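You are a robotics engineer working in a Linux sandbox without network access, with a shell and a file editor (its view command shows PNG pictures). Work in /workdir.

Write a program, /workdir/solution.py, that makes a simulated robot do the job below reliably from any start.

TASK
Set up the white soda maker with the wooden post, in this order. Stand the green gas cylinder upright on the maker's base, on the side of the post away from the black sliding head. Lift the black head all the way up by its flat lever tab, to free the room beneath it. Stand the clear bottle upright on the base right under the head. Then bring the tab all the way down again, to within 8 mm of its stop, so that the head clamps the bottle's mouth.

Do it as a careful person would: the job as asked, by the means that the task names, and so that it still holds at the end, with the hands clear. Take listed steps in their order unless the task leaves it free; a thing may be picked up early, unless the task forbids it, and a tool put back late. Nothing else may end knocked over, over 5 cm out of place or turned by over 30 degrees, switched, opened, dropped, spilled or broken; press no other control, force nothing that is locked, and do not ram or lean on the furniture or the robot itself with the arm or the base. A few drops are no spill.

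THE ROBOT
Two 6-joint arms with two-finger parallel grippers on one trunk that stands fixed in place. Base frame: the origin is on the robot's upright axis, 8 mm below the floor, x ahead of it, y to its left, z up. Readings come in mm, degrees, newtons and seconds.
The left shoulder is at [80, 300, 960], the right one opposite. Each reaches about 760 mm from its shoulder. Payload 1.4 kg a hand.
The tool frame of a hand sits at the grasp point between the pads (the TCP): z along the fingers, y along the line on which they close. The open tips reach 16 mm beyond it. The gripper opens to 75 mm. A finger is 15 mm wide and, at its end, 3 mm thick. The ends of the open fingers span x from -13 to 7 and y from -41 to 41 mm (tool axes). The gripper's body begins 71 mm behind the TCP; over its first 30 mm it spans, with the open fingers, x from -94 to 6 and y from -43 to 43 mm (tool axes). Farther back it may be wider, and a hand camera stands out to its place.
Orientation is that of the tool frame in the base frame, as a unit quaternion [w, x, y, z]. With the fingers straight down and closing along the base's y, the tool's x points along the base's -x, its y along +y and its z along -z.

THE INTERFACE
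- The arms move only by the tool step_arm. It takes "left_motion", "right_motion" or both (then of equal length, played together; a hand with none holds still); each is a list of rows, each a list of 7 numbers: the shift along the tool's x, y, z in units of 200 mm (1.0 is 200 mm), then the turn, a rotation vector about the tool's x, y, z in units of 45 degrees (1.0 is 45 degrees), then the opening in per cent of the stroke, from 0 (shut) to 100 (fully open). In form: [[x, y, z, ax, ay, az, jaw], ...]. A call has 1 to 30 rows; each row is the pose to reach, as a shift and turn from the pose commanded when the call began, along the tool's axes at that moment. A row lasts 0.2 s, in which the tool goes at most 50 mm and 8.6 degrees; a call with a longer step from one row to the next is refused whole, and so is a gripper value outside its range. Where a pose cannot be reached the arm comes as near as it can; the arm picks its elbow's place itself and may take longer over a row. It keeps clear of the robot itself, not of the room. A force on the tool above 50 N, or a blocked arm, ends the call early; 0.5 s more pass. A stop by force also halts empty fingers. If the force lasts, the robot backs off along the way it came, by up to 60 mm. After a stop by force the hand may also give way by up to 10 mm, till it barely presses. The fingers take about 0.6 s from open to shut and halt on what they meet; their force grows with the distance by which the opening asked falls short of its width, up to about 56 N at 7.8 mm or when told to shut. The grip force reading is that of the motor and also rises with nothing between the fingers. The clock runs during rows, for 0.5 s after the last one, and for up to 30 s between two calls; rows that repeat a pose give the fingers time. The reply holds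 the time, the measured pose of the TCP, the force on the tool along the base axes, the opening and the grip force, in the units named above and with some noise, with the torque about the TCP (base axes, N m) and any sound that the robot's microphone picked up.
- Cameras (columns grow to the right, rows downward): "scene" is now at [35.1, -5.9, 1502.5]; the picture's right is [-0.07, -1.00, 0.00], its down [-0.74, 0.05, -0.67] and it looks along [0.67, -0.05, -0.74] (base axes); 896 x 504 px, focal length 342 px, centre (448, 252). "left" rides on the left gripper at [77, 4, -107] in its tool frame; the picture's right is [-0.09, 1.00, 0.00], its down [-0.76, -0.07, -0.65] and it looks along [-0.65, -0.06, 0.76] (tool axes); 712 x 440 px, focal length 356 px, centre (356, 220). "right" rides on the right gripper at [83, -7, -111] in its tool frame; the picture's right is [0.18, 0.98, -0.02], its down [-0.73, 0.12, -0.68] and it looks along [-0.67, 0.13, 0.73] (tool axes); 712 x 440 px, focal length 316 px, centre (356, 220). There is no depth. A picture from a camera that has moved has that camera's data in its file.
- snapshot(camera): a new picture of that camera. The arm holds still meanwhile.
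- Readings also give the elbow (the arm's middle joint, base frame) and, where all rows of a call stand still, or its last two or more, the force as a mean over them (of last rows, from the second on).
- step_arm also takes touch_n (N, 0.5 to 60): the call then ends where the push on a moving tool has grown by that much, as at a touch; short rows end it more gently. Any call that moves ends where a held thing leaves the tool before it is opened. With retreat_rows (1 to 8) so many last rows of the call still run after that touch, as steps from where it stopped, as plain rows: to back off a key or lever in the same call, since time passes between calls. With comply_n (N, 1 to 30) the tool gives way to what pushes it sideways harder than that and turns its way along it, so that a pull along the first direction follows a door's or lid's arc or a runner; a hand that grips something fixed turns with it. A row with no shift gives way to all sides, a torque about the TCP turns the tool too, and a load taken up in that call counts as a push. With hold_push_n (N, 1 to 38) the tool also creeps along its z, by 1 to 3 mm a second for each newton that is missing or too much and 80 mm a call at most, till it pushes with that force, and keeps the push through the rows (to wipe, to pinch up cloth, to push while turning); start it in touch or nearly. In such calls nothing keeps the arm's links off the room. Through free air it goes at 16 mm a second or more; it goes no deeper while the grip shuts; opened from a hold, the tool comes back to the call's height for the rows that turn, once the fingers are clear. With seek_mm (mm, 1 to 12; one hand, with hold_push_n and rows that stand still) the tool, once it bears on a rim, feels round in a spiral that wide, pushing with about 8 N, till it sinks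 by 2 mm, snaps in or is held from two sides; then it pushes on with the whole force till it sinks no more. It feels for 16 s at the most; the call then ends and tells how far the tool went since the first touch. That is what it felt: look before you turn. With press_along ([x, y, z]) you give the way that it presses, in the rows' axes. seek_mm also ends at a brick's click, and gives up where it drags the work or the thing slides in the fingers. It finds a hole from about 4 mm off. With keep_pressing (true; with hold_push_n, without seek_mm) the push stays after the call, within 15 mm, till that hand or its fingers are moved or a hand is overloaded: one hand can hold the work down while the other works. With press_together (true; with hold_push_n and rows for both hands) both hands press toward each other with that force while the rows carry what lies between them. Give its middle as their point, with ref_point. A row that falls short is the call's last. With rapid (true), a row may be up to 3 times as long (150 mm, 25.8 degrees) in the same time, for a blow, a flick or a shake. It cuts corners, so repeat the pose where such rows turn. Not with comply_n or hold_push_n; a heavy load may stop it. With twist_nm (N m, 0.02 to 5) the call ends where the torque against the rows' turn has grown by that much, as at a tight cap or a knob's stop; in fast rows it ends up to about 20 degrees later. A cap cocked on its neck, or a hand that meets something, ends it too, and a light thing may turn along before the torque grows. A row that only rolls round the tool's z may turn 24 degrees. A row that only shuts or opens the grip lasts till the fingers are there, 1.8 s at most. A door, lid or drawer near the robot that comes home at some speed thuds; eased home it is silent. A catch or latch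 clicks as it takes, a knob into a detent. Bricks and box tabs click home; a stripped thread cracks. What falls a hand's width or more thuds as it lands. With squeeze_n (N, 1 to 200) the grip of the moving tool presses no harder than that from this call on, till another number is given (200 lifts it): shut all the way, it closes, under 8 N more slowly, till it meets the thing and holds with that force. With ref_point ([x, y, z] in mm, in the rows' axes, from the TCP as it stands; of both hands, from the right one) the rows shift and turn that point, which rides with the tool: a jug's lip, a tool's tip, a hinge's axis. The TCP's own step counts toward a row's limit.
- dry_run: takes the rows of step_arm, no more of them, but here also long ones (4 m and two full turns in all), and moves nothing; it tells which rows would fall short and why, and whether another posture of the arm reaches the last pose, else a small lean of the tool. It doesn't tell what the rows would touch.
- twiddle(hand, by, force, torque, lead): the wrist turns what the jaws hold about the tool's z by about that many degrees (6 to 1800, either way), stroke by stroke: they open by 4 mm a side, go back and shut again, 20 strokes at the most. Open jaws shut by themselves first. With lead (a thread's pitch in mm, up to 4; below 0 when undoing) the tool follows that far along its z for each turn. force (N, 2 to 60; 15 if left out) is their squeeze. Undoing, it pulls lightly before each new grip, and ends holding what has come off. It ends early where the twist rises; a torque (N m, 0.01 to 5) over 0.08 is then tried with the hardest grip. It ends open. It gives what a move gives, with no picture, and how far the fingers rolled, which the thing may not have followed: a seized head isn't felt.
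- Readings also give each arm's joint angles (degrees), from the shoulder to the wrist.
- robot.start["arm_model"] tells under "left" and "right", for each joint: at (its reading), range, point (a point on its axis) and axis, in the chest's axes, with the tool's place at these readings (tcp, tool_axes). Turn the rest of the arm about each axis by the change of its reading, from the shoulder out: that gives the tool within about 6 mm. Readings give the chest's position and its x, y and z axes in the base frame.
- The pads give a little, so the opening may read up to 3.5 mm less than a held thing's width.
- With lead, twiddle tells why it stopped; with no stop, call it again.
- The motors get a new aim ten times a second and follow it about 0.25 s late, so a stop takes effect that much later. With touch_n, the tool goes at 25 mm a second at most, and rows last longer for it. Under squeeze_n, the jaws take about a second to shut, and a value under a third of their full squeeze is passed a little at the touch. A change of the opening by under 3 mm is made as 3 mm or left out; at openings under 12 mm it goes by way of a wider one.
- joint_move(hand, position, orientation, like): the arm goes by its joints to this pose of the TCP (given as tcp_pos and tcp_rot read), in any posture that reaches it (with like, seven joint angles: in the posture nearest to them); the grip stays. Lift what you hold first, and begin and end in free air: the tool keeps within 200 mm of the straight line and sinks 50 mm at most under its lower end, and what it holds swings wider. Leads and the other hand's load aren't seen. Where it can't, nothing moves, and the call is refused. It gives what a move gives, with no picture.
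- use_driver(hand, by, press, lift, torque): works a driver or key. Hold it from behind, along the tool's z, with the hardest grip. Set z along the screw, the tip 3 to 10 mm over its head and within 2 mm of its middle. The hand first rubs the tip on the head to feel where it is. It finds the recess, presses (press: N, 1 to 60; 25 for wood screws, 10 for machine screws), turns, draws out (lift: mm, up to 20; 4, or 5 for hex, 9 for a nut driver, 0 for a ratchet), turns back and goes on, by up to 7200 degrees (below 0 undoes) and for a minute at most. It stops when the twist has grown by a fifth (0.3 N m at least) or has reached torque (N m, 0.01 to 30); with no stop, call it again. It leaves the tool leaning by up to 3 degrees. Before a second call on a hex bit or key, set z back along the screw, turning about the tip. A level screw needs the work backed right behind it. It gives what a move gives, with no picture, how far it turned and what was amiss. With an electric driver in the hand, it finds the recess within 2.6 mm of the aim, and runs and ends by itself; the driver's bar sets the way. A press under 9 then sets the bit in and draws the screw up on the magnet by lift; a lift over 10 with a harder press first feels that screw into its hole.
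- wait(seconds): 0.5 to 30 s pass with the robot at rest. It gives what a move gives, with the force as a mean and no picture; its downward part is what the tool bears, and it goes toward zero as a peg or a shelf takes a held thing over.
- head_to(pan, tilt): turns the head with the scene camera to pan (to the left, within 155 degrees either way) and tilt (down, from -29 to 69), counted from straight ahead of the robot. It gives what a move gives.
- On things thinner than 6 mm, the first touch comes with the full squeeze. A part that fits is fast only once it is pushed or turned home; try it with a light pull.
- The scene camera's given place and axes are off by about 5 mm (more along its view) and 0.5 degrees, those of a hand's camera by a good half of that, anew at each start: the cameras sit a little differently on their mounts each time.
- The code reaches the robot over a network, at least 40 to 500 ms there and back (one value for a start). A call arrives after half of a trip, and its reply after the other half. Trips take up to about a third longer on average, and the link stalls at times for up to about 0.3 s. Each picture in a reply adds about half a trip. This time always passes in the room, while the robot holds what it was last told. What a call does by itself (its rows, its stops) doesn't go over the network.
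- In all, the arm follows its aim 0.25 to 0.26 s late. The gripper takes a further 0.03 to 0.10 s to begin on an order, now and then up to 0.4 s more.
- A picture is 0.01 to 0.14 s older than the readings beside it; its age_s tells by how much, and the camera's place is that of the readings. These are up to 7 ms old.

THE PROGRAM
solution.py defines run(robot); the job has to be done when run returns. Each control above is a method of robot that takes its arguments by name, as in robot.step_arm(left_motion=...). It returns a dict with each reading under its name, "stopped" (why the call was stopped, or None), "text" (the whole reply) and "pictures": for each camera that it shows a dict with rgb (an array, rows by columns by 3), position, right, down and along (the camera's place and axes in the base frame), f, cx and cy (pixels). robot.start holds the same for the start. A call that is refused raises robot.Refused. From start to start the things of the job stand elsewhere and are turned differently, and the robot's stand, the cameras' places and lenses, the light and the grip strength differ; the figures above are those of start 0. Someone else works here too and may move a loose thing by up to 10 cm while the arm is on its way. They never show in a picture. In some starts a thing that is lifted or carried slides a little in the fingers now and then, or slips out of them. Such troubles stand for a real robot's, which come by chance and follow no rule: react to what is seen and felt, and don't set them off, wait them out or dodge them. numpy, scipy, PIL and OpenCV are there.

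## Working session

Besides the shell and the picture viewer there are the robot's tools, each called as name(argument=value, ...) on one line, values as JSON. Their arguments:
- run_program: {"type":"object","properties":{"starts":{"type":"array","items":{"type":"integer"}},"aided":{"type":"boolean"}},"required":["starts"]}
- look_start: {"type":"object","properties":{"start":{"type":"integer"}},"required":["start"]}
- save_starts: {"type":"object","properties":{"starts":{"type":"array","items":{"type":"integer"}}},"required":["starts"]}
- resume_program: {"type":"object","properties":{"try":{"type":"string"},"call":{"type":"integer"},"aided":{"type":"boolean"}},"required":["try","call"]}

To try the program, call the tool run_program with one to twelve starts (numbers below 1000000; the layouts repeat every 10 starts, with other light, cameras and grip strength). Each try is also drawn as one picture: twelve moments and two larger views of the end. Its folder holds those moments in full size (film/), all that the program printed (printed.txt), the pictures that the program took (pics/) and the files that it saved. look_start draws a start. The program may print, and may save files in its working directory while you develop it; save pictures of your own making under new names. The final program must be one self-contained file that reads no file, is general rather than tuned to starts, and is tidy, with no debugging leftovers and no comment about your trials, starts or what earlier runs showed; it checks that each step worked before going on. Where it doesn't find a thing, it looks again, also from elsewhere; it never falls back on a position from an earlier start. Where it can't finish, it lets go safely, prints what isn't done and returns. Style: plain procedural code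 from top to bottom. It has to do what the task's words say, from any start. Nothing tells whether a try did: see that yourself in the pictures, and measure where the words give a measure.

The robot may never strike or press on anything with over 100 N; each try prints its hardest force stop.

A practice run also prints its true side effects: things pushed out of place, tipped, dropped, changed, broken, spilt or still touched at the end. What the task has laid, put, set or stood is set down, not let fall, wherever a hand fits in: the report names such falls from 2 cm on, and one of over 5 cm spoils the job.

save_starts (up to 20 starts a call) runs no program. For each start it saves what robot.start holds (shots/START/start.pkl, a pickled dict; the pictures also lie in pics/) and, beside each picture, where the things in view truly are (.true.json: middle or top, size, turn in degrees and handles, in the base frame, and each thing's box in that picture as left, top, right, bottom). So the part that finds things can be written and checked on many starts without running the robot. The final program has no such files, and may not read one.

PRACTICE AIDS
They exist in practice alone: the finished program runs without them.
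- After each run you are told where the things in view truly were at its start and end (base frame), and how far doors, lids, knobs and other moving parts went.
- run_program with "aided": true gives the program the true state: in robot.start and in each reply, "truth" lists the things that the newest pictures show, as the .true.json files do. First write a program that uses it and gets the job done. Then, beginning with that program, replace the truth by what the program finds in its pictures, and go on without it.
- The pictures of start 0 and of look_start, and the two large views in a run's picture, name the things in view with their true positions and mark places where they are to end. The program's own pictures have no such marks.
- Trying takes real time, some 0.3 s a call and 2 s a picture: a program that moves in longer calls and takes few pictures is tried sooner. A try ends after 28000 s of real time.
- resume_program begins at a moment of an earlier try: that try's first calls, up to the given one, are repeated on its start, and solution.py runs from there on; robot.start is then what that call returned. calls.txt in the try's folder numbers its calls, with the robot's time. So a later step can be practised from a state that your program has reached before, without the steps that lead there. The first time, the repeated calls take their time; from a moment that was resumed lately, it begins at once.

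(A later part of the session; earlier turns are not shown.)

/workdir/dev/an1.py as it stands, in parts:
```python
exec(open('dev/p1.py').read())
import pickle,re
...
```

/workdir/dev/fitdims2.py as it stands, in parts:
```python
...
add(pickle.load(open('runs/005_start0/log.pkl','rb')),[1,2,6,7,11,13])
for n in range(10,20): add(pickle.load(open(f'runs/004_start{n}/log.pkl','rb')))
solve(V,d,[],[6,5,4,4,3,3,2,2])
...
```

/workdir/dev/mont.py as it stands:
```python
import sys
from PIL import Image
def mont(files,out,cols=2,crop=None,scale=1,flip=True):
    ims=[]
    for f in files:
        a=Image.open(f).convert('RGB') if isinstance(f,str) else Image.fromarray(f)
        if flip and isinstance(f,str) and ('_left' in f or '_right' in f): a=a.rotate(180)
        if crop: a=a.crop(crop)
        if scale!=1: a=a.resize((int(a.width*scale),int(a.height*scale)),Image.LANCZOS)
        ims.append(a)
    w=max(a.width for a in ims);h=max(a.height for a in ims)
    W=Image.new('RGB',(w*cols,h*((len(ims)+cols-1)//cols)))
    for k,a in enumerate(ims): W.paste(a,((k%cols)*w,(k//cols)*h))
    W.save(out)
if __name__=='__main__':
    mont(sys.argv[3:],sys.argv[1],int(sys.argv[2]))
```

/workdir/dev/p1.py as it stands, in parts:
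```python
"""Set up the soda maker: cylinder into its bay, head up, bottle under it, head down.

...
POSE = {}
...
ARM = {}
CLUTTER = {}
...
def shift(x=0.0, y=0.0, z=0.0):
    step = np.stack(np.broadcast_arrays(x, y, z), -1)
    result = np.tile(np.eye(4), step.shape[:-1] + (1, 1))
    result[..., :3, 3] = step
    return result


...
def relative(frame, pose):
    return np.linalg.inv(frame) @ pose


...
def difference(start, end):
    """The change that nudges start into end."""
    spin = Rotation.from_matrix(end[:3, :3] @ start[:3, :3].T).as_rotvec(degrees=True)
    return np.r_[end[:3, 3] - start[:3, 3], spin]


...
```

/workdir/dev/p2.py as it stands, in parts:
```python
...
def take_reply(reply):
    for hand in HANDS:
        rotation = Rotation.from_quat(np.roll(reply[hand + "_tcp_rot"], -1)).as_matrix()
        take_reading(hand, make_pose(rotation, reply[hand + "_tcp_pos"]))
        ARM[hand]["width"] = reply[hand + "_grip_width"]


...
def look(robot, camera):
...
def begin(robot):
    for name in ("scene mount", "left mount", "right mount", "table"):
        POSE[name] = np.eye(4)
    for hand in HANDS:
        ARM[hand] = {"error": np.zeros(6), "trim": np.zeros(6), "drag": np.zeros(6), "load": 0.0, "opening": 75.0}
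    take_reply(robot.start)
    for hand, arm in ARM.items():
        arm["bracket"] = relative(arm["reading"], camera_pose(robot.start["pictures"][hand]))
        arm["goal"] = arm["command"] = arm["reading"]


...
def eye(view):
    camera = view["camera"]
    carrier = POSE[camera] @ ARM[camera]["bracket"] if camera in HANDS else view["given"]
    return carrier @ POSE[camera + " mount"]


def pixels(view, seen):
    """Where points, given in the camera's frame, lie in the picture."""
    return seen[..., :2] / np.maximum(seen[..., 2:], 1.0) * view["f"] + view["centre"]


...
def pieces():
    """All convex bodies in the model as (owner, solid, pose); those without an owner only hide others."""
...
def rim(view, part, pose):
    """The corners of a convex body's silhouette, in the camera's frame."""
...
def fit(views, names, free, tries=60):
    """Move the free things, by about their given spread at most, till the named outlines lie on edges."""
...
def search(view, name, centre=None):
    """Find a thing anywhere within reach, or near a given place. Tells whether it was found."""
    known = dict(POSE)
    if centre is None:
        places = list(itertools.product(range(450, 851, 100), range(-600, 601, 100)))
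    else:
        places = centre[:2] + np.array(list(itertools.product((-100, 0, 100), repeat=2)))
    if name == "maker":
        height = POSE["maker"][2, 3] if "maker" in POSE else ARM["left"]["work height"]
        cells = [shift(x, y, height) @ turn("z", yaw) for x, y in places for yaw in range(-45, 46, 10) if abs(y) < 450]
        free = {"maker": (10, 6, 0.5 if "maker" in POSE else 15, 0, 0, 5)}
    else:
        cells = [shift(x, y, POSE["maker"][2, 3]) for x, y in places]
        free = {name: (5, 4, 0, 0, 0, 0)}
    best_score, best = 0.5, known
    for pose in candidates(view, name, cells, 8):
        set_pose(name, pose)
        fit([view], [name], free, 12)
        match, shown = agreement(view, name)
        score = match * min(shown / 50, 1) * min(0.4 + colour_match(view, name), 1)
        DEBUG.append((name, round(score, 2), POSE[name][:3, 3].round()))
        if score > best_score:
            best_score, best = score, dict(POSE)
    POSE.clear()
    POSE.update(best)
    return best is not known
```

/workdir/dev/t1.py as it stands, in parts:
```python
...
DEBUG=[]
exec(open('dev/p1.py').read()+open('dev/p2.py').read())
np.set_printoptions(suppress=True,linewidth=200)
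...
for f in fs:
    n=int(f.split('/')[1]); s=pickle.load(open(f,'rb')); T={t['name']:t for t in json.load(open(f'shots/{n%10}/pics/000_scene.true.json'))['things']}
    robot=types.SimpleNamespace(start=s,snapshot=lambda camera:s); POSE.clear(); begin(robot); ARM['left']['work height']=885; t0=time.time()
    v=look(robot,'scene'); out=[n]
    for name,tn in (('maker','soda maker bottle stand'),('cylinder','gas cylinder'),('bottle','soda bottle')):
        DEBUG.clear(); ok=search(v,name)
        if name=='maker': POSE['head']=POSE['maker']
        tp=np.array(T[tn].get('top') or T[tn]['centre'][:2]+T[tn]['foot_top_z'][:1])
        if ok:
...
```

```bash
cd /workdir; cat > dev/p3.py <<'EOF'
# ---------------------------------------------------------------- other things on the table

MAP_CORNER, MAP_CELL, MAP_SHAPE = np.array([200.0, -800.0, 0.0]), 8.0, (100, 200, 56)


def silhouettes(view):
    mask = np.zeros(view["image"].shape[:2], np.uint8)
    for _, part, pose in pieces():
        corners = rim(view, part, relative(eye(view), pose))
        if len(corners) > 2:
            cv2.fillConvexPoly(mask, pixels(view, corners).round().astype(np.int32), 1)
    return cv2.dilate(mask, np.ones((7, 7), np.uint8)) > 0


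def raised_points(main, others):
    """Points above the table that belong to no known thing, by stereo between turns of the head."""
    def texture(view):
        return view["image"] - cv2.GaussianBlur(view["image"], (0, 0), 2.0)

    def lens(view):
        return np.array([[view["f"], 0, view["centre"][0]], [0, view["f"], view["centre"][1]], [0, 0, 1]])

    camera, size = eye(main), main["image"].shape[1::-1]
    drop = camera[2, 3] - POSE["maker"][2, 3]
    nearness = np.arange(0.36, 2.1, 0.02)
    own, unknown = texture(main), ~silhouettes(main)
    layers = [np.dstack([texture(view), ~silhouettes(view)]).astype(np.float32) for view in others]
    costs = np.zeros((len(nearness),) + unknown.shape, np.float32)
    for cost, near in zip(costs, nearness):
        weight = np.zeros_like(cost)
        for view, layer in zip(others, layers):
            step = relative(eye(view), camera)
            plane = step[:3, :3] - np.outer(step[:3, 3], camera[2, :3]) * near / drop
            warped = cv2.warpPerspective(layer, lens(view) @ plane @ np.linalg.inv(lens(main)), size,
                                         flags=cv2.INTER_LINEAR | cv2.WARP_INVERSE_MAP)
            usable = (warped[..., 3] > 0.99) & unknown
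            cost += usable * np.sqrt((warped[..., :3] - own) ** 2 @ np.ones(3, np.float32))
            weight += usable
        cost[:] = (cv2.blur(cost, (7, 7)) + 3) / (cv2.blur(weight, (7, 7)) + 0.01)
    best, lowest = costs.argmin(0), costs.min(0)
    rival = np.where(abs(np.arange(len(nearness))[:, None, None] - best) > 5, costs, np.inf).min(0)
    v, u = np.nonzero(unknown & (lowest < 0.7 * costs[nearness < 1.03].min(0)) & (lowest < 0.72 * rival))
    rays = np.c_[u, v, np.ones(len(u))] @ (camera[:3, :3] @ np.linalg.inv(lens(main))).T
    points = camera[:3, 3] - rays * (drop / nearness[best[v, u]] / rays[:, 2])[:, None]
    return points[rays[:, 2] < 0]


def map_clutter(points):
    """Store the distance to the nearest other thing for all places above the table."""
    CLUTTER["corner"] = MAP_CORNER + (0, 0, POSE["maker"][2, 3])
    cells = ((points - CLUTTER["corner"]) / MAP_CELL).round().astype(int)
    counts = np.zeros(MAP_SHAPE)
    np.add.at(counts, tuple(cells[((cells >= 0) & (cells < MAP_SHAPE)).all(1)].T), 1)
    filled = (counts > 0) & (ndimage.uniform_filter(counts, 3) * 27 > 14)
    filled = np.flip(np.logical_or.accumulate(np.flip(filled, 2), 2), 2)
    filled[-1, -1, 0] = True
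    CLUTTER["distance"] = ndimage.distance_transform_edt(~filled) * MAP_CELL


EOF
cat > dev/t2.py <<'EOF'
import pickle,glob,json,time,sys,types
DEBUG=[]
exec(open('dev/p1.py').read()+open('dev/p2.py').read()+open('dev/p3.py').read())
np.set_printoptions(suppress=True,linewidth=200)
for n in range(10+int(sys.argv[1]),20,2):
    L=pickle.load(open(f'runs/004_start{n}/log.pkl','rb')); s=L[0][1]; T={t['name']:t for t in s['truth']}
    robot=types.SimpleNamespace(start=s); POSE.clear(); begin(robot); ARM['left']['work height']=885; t0=time.time(); V=[]
    for tag,r in L[1:]:
        if tag!='snap': take_reply(r); continue
        for t in r['truth']: T[t['name']]=t
        robot.snapshot=lambda camera:r; V.append(look(robot,'scene'))
        if len(V)==7: break
    out=[n]
    for name in('maker','cylinder','bottle'):
        DEBUG.clear(); search(V[-1],name); POSE['head']=POSE['maker']
        out+=[max(d[1] for d in DEBUG),max([d[1] for d in DEBUG if np.linalg.norm(d[2]-POSE[name][:3,3])>120]+[0])]
    fit(V,['maker','head','cylinder','bottle'],{'scene mount':(5,5,7,.5,.5,.5),'table':(15,15,10,0,0,0),'maker':(3,3,0,0,0,2),'cylinder':(5,3,0,0,0,0),'bottle':(5,3,0,0,0,0)},1)
    for name,tn in (('maker','soda maker bottle stand'),('cylinder','gas cylinder'),('bottle','soda bottle')):
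        tp=np.array(T[tn].get('top') or T[tn]['centre'][:2]+T[tn]['foot_top_z'][:1]); p=(POSE[name]@(shift(0,60,20) if name=='maker' else np.eye(4)))[:3,3]
        out+=[name[0],(p-tp).round(1)]
    t1=time.time(); P=raised_points(V[-1],V[:-1]); map_clutter(P)
    print(*out,difference(np.eye(4),POSE['scene mount']).round(1),round(t1-t0),round(time.time()-t1))
    H=(CLUTTER['distance']==0).sum(2)*8.; im=cv2.applyColorMap(np.clip(H,0,255).astype(np.uint8),cv2.COLORMAP_JET)[...,::-1].copy(); im[H==0]=40
    im=cv2.resize(im[::-1,::-1],None,fx=3,fy=3,interpolation=cv2.INTER_NEAREST)
    for t in T.values():
        if 'foot_top_z' in t and t['name']!='lid':
            c=(int((796-t['centre'][1])/8*3),int((996-t['centre'][0])/8*3)); cv2.circle(im,c,int(t['size'][0]/16*3),(255,255,255),1); cv2.putText(im,t['name'][:6]+str(int(t['size'][2])),(c[0]-25,c[1]+30),0,.4,(255,255,255))
    cv2.imwrite(f'/tmp/m{n}.png',im[...,::-1])
EOF
export OMP_NUM_THREADS=1 OPENBLAS_NUM_THREADS=1; (python3 dev/t2.py 0 > /tmp/a.txt 2>&1 & python3 dev/t2.py 1 > /tmp/b.txt 2>&1; wait); sort -n /tmp/a.txt /tmp/b.txt; python3 dev/mont.py viz/a.png 3 /tmp/m1?.png
```

```text
10 0.78 0.12 0.89 0.56 0.77 0.44 m [ 3.1 -4.  -0.3] c [ 2.7 -4.  -0.3] b [ 6.3 -2.4 -0.3] [  5.1   5.3 -10.6   0.1  -0.3   0.2] 4 6
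11 0.8 0.13 0.88 0.53 0.87 0.48 m [ 1.2  2.9 -7.2] c [ 2.5  1.6 -7.2] b [ 3.1  2.9 -7.2] [ 6.4  0.6 -2.5 -0.2 -0.3  0.2] 4 6
12 0.84 0.3 0.73 0.53 0.73 0.47 m [-1.2  1.6 -2.3] c [ 1.4  1.3 -2.3] b [ 0.9  3.4 -2.3] [-4.9  1.6 -4.  -0.1  0.1  0. ] 5 6
13 0.75 0.43 0.74 0.39 0.74 0.47 m [-1.1  3.1 -2.5] c [ 1.6  2.6 -2.5] b [ 1.   4.  -2.5] [-2.9 -2.1  2.4 -0.4 -0.   0.1] 4 6
14 0.83 0.36 0.71 0.49 0.89 0.53 m [1.7 0.4 1.6] c [ 3.7 -0.6  1.6] b [5.  0.4 1.6] [ 0.6  1.1 -1.1  0.3 -0.2  0. ] 5 5
15 0.8 0 0.82 0.47 0.83 0.48 m [0.4 1.2 2.7] c [ 2.9 -0.5  2.7] b [3.  1.7 2.7] [-0.2  0.8 -1.4  0.1  0.4 -0.2] 4 6
16 0.83 0.16 0.79 0.17 0.82 0.36 m [2.4 6.2 2.3] c [7.6 4.6 2.3] b [5.4 5.4 2.3] [-2.5  1.1 -4.2 -0.5 -0.3  0.3] 4 5
17 0.79 0 0.79 0.54 0.86 0.5 m [-1.3  0.7 -2.6] c [-0.1  0.9 -2.6] b [ 2.3  0.9 -2.6] [ 3.7  1.7 -3.1  0.1 -0.  -0. ] 4 6
18 0.84 0.3 0.79 0.68 0.77 0.49 m [ 0.   4.3 -7.1] c [ 3.6  3.8 -7.1] b [ 2.9  5.  -7.1] [ 1.2  0.7 -0.3  0.4  0.1 -0.1] 5 5
19 0.76 0.37 0.84 0.52 0.75 0.47 m [ 1.   6.9 -3.8] c [ 5.8  5.  -3.8] b [ 2.3  8.7 -3.8] [-6.  -4.1 10.4  0.3 -0.3  0.3] 4 6
```

View /workdir/viz/a.png

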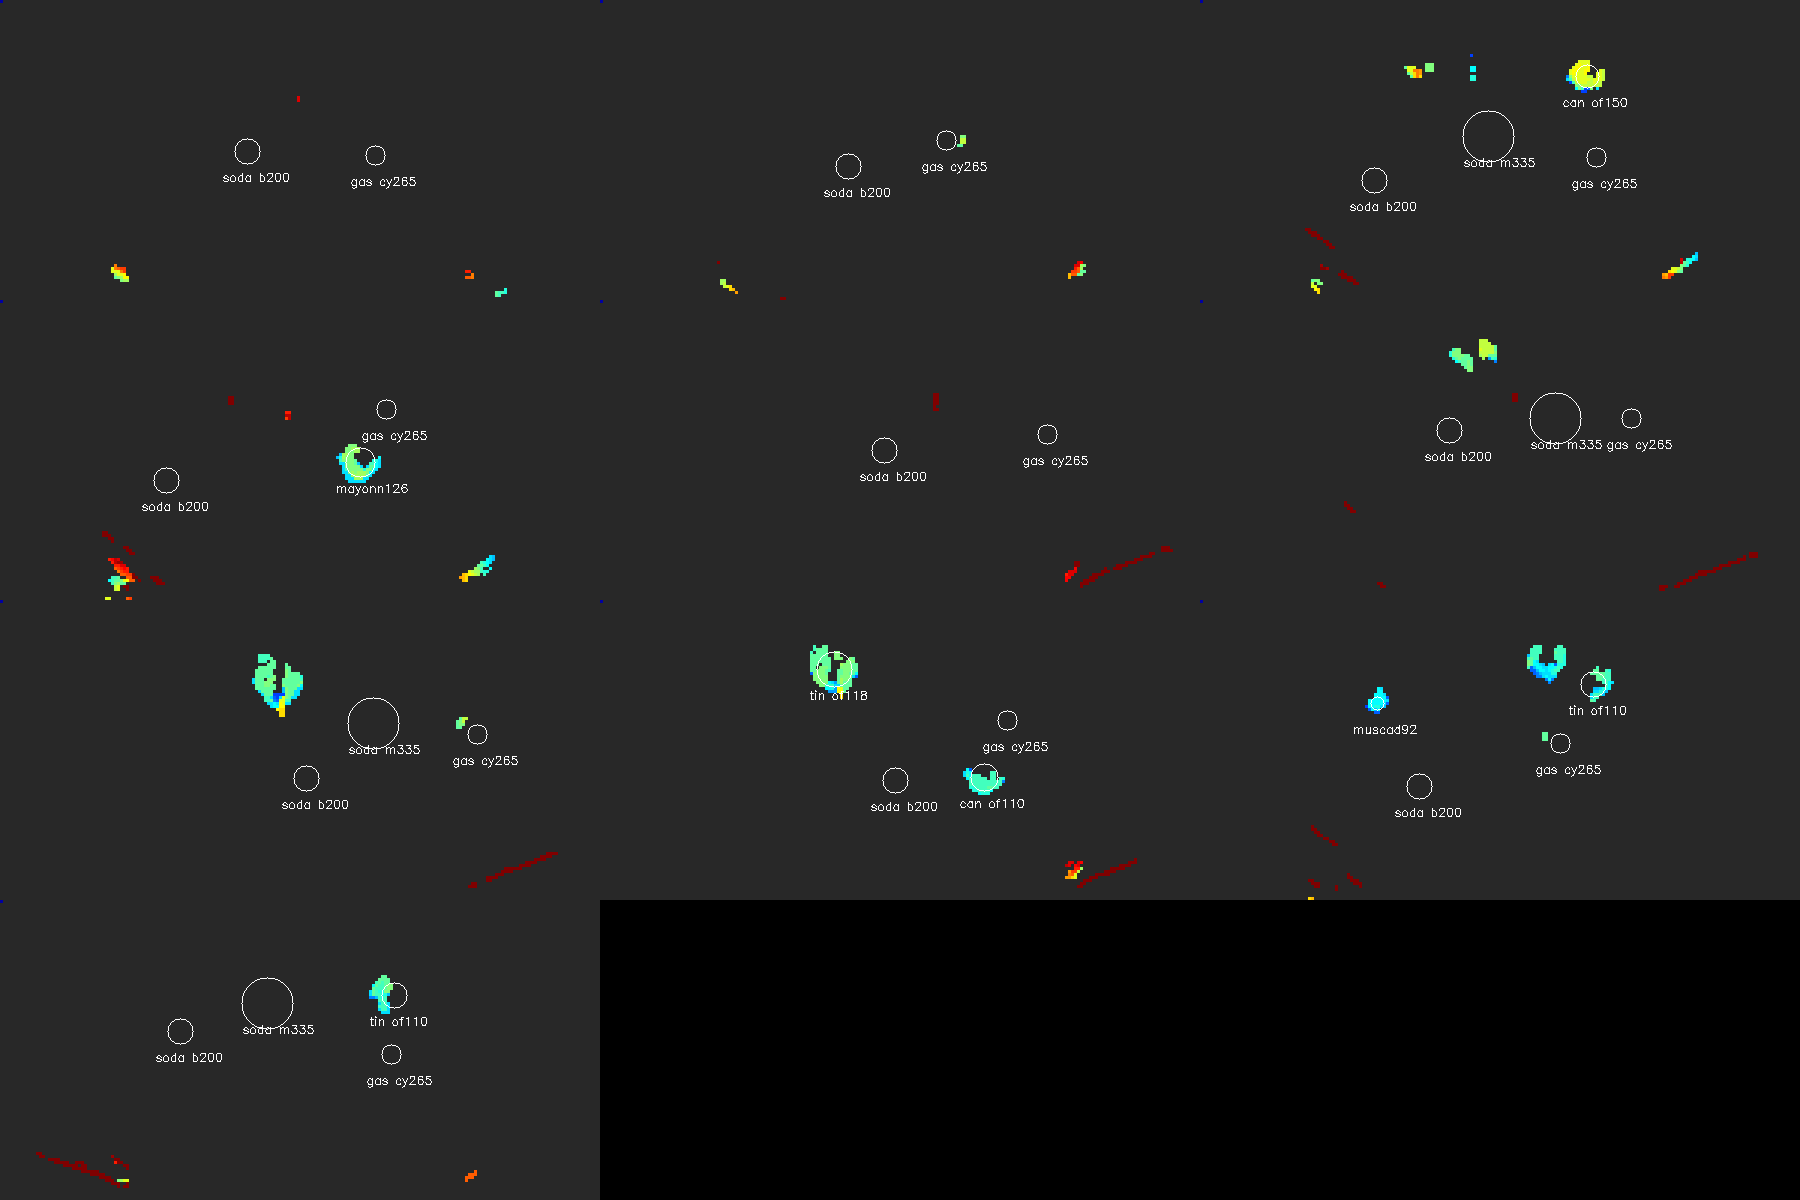

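```bash
cd /workdir; grep -l carton shots/*/pics/*.true.json; ls runs/004_start15/pics | grep png | tr '\n' ' '; P=runs/004_start15/pics; python3 dev/mont.py viz/a.png 2 $(ls $P/*_scene.png | tail -2 | head -1) $(grep -l carton shots/*/pics/*.true.json | head -1 | sed 's/.true.json/.png/')
```

```text
shots/54325/pics/000_left.true.json
shots/54325/pics/000_right.true.json
shots/54325/pics/000_scene.true.json
000_left.png 000_right.png 000_scene.png 007_scene.png 009_scene.png 011_scene.png 013_scene.png 015_scene.png 017_scene.png 019_scene.png 021_left.png 023_right.png 024_scene.png 
```

View /workdir/viz/a.png

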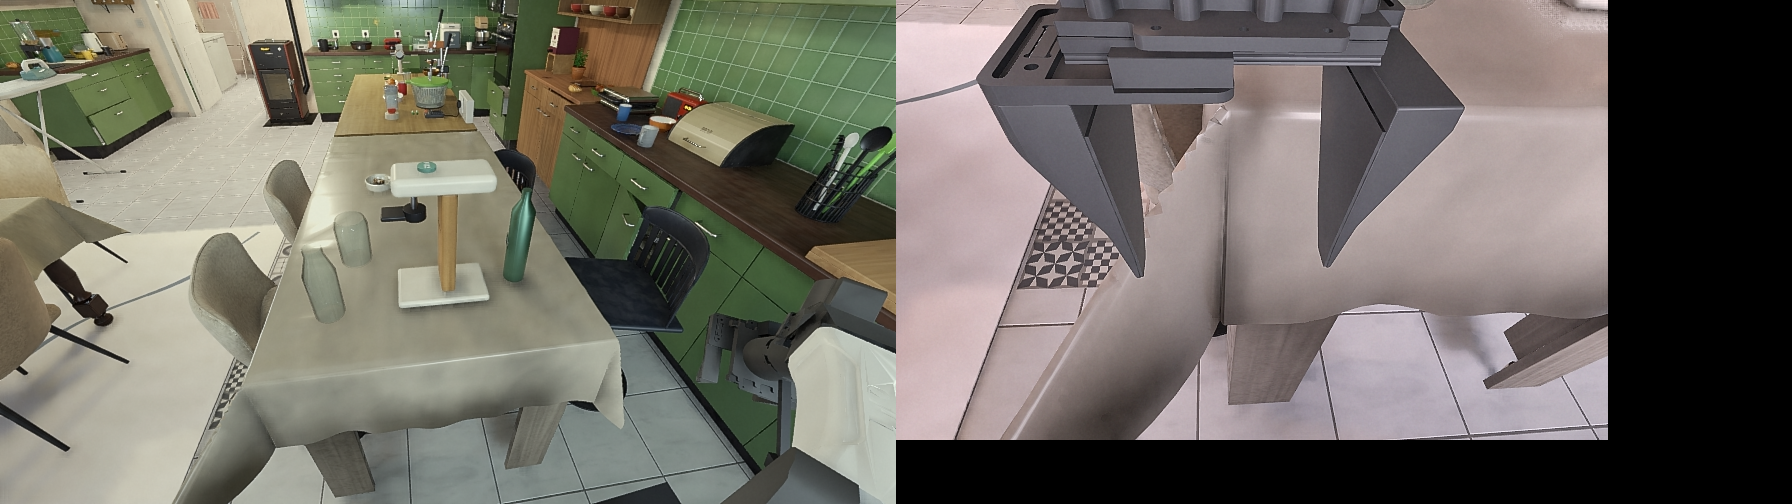

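```bash
cd /workdir; python3 -c "
import sys; sys.path.insert(0,'dev')
from mont import mont
mont([f'shots/{n}/pics/000_scene.png' for n in list(range(54320,54330))+[120,125]],'viz/a.png',4,(230,70,700,400),.85)"
```

```text
(no output)
```

View /workdir/viz/a.png

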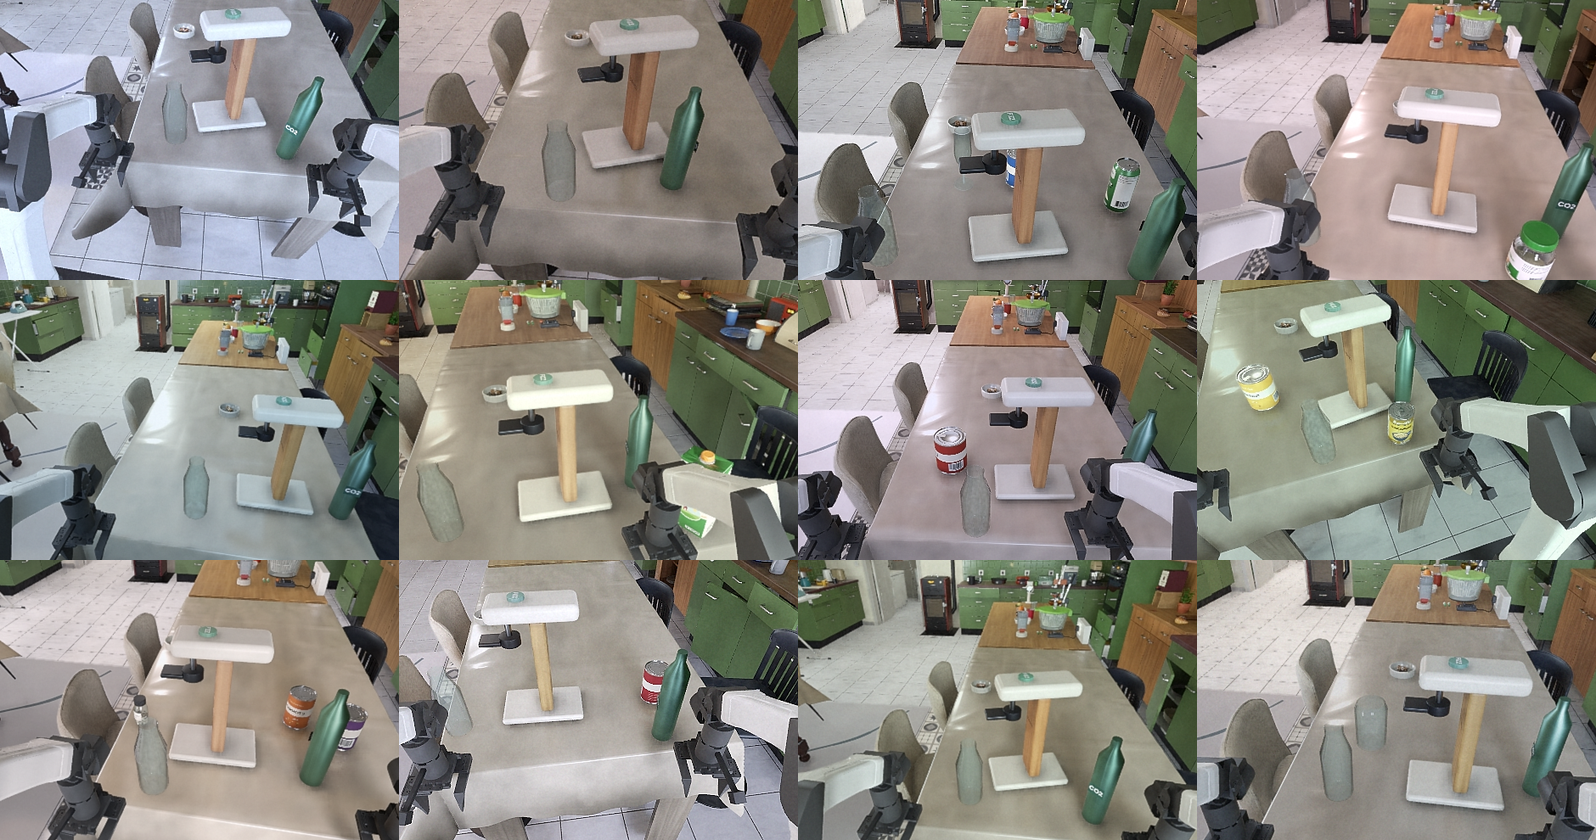

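```bash
cd /workdir && ls -la . dev runs && cat dev/p1.py
```

```text
.:
total 40
drwxr-xr-x  8 agent agent 4096 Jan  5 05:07 .
drwxr-xr-x 22 root  root  4096 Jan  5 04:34 ..
drwxr-xr-x  2 agent agent 4096 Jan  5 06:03 dev
drwxr-xr-x  2 agent agent 4096 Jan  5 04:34 pics
drwxr-xr-x 14 agent agent 4096 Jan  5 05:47 runs
drwxr-xr-x 42 agent agent 4096 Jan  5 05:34 shots
-rw-r--r--  1 agent agent 5186 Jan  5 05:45 solution.py
drwxr-xr-x  3 agent agent 4096 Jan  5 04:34 start0
drwxr-xr-x  2 agent agent 4096 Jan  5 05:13 viz

dev:
total 92
drwxr-xr-x 2 agent agent  4096 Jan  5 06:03 .
drwxr-xr-x 8 agent agent  4096 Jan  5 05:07 ..
-rw-r--r-- 1 agent agent   831 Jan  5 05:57 an1.py
-rw-r--r-- 1 agent agent  1830 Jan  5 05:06 base.py
-rw-r--r-- 1 agent agent  1001 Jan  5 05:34 dims.pkl
-rw-r--r-- 1 agent agent  1217 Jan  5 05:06 e1.py
-rw-r--r-- 1 agent agent   870 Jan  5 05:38 e2.py
-rw-r--r-- 1 agent agent  3356 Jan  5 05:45 e3.py
-rw-r--r-- 1 agent agent  1178 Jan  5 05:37 fing.py
-rw-r--r-- 1 agent agent  8084 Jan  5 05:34 fitdims.py
-rw-r--r-- 1 agent agent  2841 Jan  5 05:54 fitdims2.py
-rw-r--r-- 1 agent agent   888 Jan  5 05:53 kin.py
-rw-r--r-- 1 agent agent   718 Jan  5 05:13 mont.py
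-rw-r--r-- 1 agent agent  7643 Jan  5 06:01 p1.py
-rw-r--r-- 1 agent agent 14748 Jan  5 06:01 p2.py
-rw-r--r-- 1 agent agent  3066 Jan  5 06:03 p3.py
-rw-r--r-- 1 agent agent  1232 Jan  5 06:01 t1.py
-rw-r--r-- 1 agent agent  2132 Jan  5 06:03 t2.py

runs:
total 56
drwxr-xr-x 14 agent agent 4096 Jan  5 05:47 .
drwxr-xr-x  8 agent agent 4096 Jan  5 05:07 ..
drwxr-xr-x  4 agent agent 4096 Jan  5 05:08 002_start0
drwxr-xr-x  4 agent agent 4096 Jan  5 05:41 004_start10
drwxr-xr-x  4 agent agent 4096 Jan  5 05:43 004_start11
drwxr-xr-x  4 agent agent 4096 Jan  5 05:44 004_start12
drwxr-xr-x  4 agent agent 4096 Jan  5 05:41 004_start13
drwxr-xr-x  4 agent agent 4096 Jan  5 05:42 004_start14
drwxr-xr-x  4 agent agent 4096 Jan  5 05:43 004_start15
drwxr-xr-x  4 agent agent 4096 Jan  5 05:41 004_start16
drwxr-xr-x  4 agent agent 4096 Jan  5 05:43 004_start17
drwxr-xr-x  4 agent agent 4096 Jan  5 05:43 004_start18
drwxr-xr-x  4 agent agent 4096 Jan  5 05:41 004_start19
drwxr-xr-x  4 agent agent 4096 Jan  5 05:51 005_start0
"""Set up the soda maker: cylinder into its bay, head up, bottle under it, head down.

Things are found by matching their known outlines to the edges in the pictures. The same match
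tells how far a hand truly lies from its readings. Lengths are in mm, poses are 4 x 4 matrices.
"""
import itertools

import cv2
import numpy as np
from scipy import ndimage
from scipy.spatial import ConvexHull
from scipy.spatial.transform import Rotation

HANDS = {"left": 1, "right": -1}
RANDOM = np.random.default_rng(1)

# The maker's own frame: origin under the middle of its base, y toward the head, z up.
# Boxes are (low corner, high corner, rounding); round things are lists of (radius, height).
BASE = ((-70, -115, 0), (70, 115, 20), 9)
POST = ((-48, -27.5, 10), (48, 3.5, 305), 7)
ROOF = ((-49.5, -110, 295), (49.5, 99, 335), 13)
TAB = ((-23, 80, 228), (23, 134, 240), 3)
DISC = [(25, 222), (25, 246)]
ROD = [(8, 240), (8, 300)]
BUTTON = [(19.5, 334), (19.5, 343.5)]
HEAD_Y, BUTTON_Y, BAY_Y = 60, 30, -73
DECK, TAB_Z, STROKE = 20, 234, 44
PROFILE = {"cylinder": [(29, 0), (29, 210), (11, 241), (11, 265)],
           "bottle": [(36, 0), (36, 131), (18.5, 187), (18.5, 200)]}

# Sections of a finger: (tool z, lowest tool x, highest tool x, thickness).
FINGER = [(16, -7.3, 5.3, 2.7), (-12.5, -28, 6.6, 6.6), (-38, -50, 7, 17), (-71, -94, 7, 26)]

# What the program has learnt so far.
POSE = {}
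PARENT = {"maker": "table", "head": "maker", "cylinder": "table", "bottle": "table"}
ARM = {}
CLUTTER = {}


# ---------------------------------------------------------------- poses

def shift(x=0.0, y=0.0, z=0.0):
    step = np.stack(np.broadcast_arrays(x, y, z), -1)
    result = np.tile(np.eye(4), step.shape[:-1] + (1, 1))
    result[..., :3, 3] = step
    return result


def turn(axis, degrees):
    angle = np.radians(degrees)
    i, j = {"x": (1, 2), "y": (2, 0), "z": (0, 1)}[axis]
    result = np.tile(np.eye(4), np.shape(angle) + (1, 1))
    result[..., i, i] = result[..., j, j] = np.cos(angle)
    result[..., j, i] = np.sin(angle)
    result[..., i, j] = -np.sin(angle)
    return result


def make_pose(rotation, position):
    result = shift(*position)
    result[:3, :3] = rotation
    return result


def place_points(pose, points):
    return points @ np.swapaxes(pose[..., :3, :3], -1, -2) + pose[..., None, :3, 3]


def relative(frame, pose):
    return np.linalg.inv(frame) @ pose


def nudged(pose, change):
    """The pose shifted by change[:3] and turned about its own origin by change[3:] degrees."""
    spin = Rotation.from_rotvec(change[3:], degrees=True).as_matrix()
    return make_pose(spin @ pose[:3, :3], pose[:3, 3] + change[:3])


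def difference(start, end):
    """The change that nudges start into end."""
    spin = Rotation.from_matrix(end[:3, :3] @ start[:3, :3].T).as_rotvec(degrees=True)
    return np.r_[end[:3, 3] - start[:3, 3], spin]


def facing(yaw, pitch, roll=0.0):
    """A tool that points along yaw and pitch (downward); without roll its camera hangs below."""
    return turn("z", yaw) @ turn("y", pitch + 90) @ turn("z", roll)


def bearing(vector):
    return np.degrees(np.arctan2(vector[..., 1], vector[..., 0]))


def lean(pose):
    return np.degrees(np.arccos(min(pose[2, 2], 1.0)))


# ---------------------------------------------------------------- shapes

def solid(points):
    """A convex body as its corners, its edges and its bounding planes."""
    hull = ConvexHull(points)
    edges = np.unique(np.sort(hull.simplices[:, [0, 1, 1, 2, 2, 0]].reshape(-1, 2)), axis=0)
    return hull.points, edges, np.unique(hull.equations.round(5), axis=0)


def box_points(low, high, rounding, steps=5):
    a, b = np.meshgrid(*[np.linspace(0, np.pi / 2, steps)] * 2)
    octant = np.stack([np.cos(a) * np.cos(b), np.cos(a) * np.sin(b), np.sin(a)], -1).reshape(-1, 3)
    corner = np.subtract(high, low) / 2 - rounding + rounding * np.unique(octant.round(6), axis=0)
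    signs = np.array(list(itertools.product((-1, 1), repeat=3)))
    return (np.add(high, low) / 2 + signs[:, None] * corner).reshape(-1, 3)


def ring_points(profile, y=0.0, steps=40):
    angles = np.linspace(0, 2 * np.pi, steps, endpoint=False)
    return np.array([[r * np.cos(a), y + r * np.sin(a), z] for r, z in profile for a in angles])


def finger_points(sections, side):
    return np.array([[x, side * y, z] for z, low, high, thick in sections
                     for x in (low, high) for y in (0, thick)])


SOLIDS = {"maker": [solid(box_points(*box)) for box in (BASE, POST, ROOF)]
          + [solid(ring_points(ROD, HEAD_Y)), solid(ring_points(BUTTON, BUTTON_Y))],
          "head": [solid(ring_points(DISC, HEAD_Y)), solid(box_points(*TAB))],
          **{name: [solid(ring_points(profile[:3])), solid(ring_points(profile[2:]))]
             for name, profile in PROFILE.items()}}
FINGER_SOLIDS = {side: [solid(finger_points(FINGER[i:i + 2], side)) for i in range(3)] for side in (-1, 1)}
HAND_SOLIDS = [solid(box_points((-94, -48, -92), (7, 48, -59), 3, 2)),
               solid(box_points((-95, -32, -200), (-12, 32, -90), 12, 2))]
LINK_BOXES = [((-42, -42, -30), (42, 42, 300)), ((-100, -42, -42), (0, 42, 275)), ((-100, -36, -35), (32, 36, 108))]
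LINK_SOLIDS = [solid(box_points(*box, 12, 2)) for box in LINK_BOXES]


# ---------------------------------------------------------------- kinematics

SHOULDER = (60.0, 300.0, 960.0)
SHOULDER_OUT, UPPER_ARM, FOREARM, WRIST, TOOL = 20.0, 264.0, (-60.0, 0.0, 245.0), 74.0, (44.0, 0.0, 166.3)
JOINT_LOW = np.array([-140, -88, 14, -88, -88, -118])
JOINT_HIGH = np.array([140, 118, 175, 88, 88, 118])
STIFFNESS = np.array([80, 80, 80, 40, 10, 10])  # N m per radian


def links(hand, joints):
    """The poses of shoulder, elbow, wrist pitch, wrist yaw and tool at these joint angles."""
    q = np.moveaxis(joints, -1, 0)
    foot = shift(SHOULDER[0], HANDS[hand] * SHOULDER[1], SHOULDER[2])
    shoulder = foot @ turn("z", q[0]) @ shift(SHOULDER_OUT) @ turn("y", q[1])
    elbow = shoulder @ shift(z=UPPER_ARM) @ turn("y", q[2])
    pitch = elbow @ shift(*FOREARM) @ turn("y", q[3])
    yaw = pitch @ shift(z=WRIST) @ turn("x", q[4])
    return shoulder, elbow, pitch, yaw, yaw @ turn("z", q[5]) @ shift(*TOOL)


def joints_for(hand, tool):
    """The joint angles for a tool pose, and how many mm of reach are left."""
    wrist = (tool @ shift(*np.negative(TOOL)))[..., :3, 3] - np.multiply(SHOULDER, (1, HANDS[hand], 1))
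    swing = bearing(wrist)
    rest = turn("z", -swing) @ tool
    pitch = np.arctan2(-rest[..., 2, 2], rest[..., 0, 2]) + np.pi / 2
    yaw = np.arcsin(np.clip(-rest[..., 1, 2], -1, 1))
    roll = np.arctan2(rest[..., 1, 0], rest[..., 1, 1])
    out = np.hypot(wrist[..., 0], wrist[..., 1]) - SHOULDER_OUT - WRIST * np.sin(pitch)
    up = wrist[..., 2] - WRIST * np.cos(pitch)
    span, fore = np.hypot(out, up), np.linalg.norm(FOREARM)
    bend = np.arccos(np.clip((span ** 2 - UPPER_ARM ** 2 - fore ** 2) / (2 * UPPER_ARM * fore), -1, 1))
    shoulder = np.arctan2(out, up) - np.arctan2(fore * np.sin(bend), UPPER_ARM + fore * np.cos(bend))
    elbow = bend - np.arctan2(FOREARM[0], FOREARM[2])
    angles = np.stack([np.radians(swing), shoulder, elbow, pitch - shoulder - elbow, yaw, roll], -1)
    return np.degrees(angles), UPPER_ARM + fore - span


def levers(hand, joints):
    """How many mm the tool rises for one degree at each joint."""
    return (links(hand, joints + 0.1 * np.eye(6))[-1][:, 2, 3] - links(hand, joints)[-1][2, 3]) / 0.1


def sag(hand, joints):
    """How many degrees each joint must be led ahead to bear one newton at the tool."""
    return np.degrees(np.degrees(levers(hand, joints)) / 1000 / STIFFNESS)
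```

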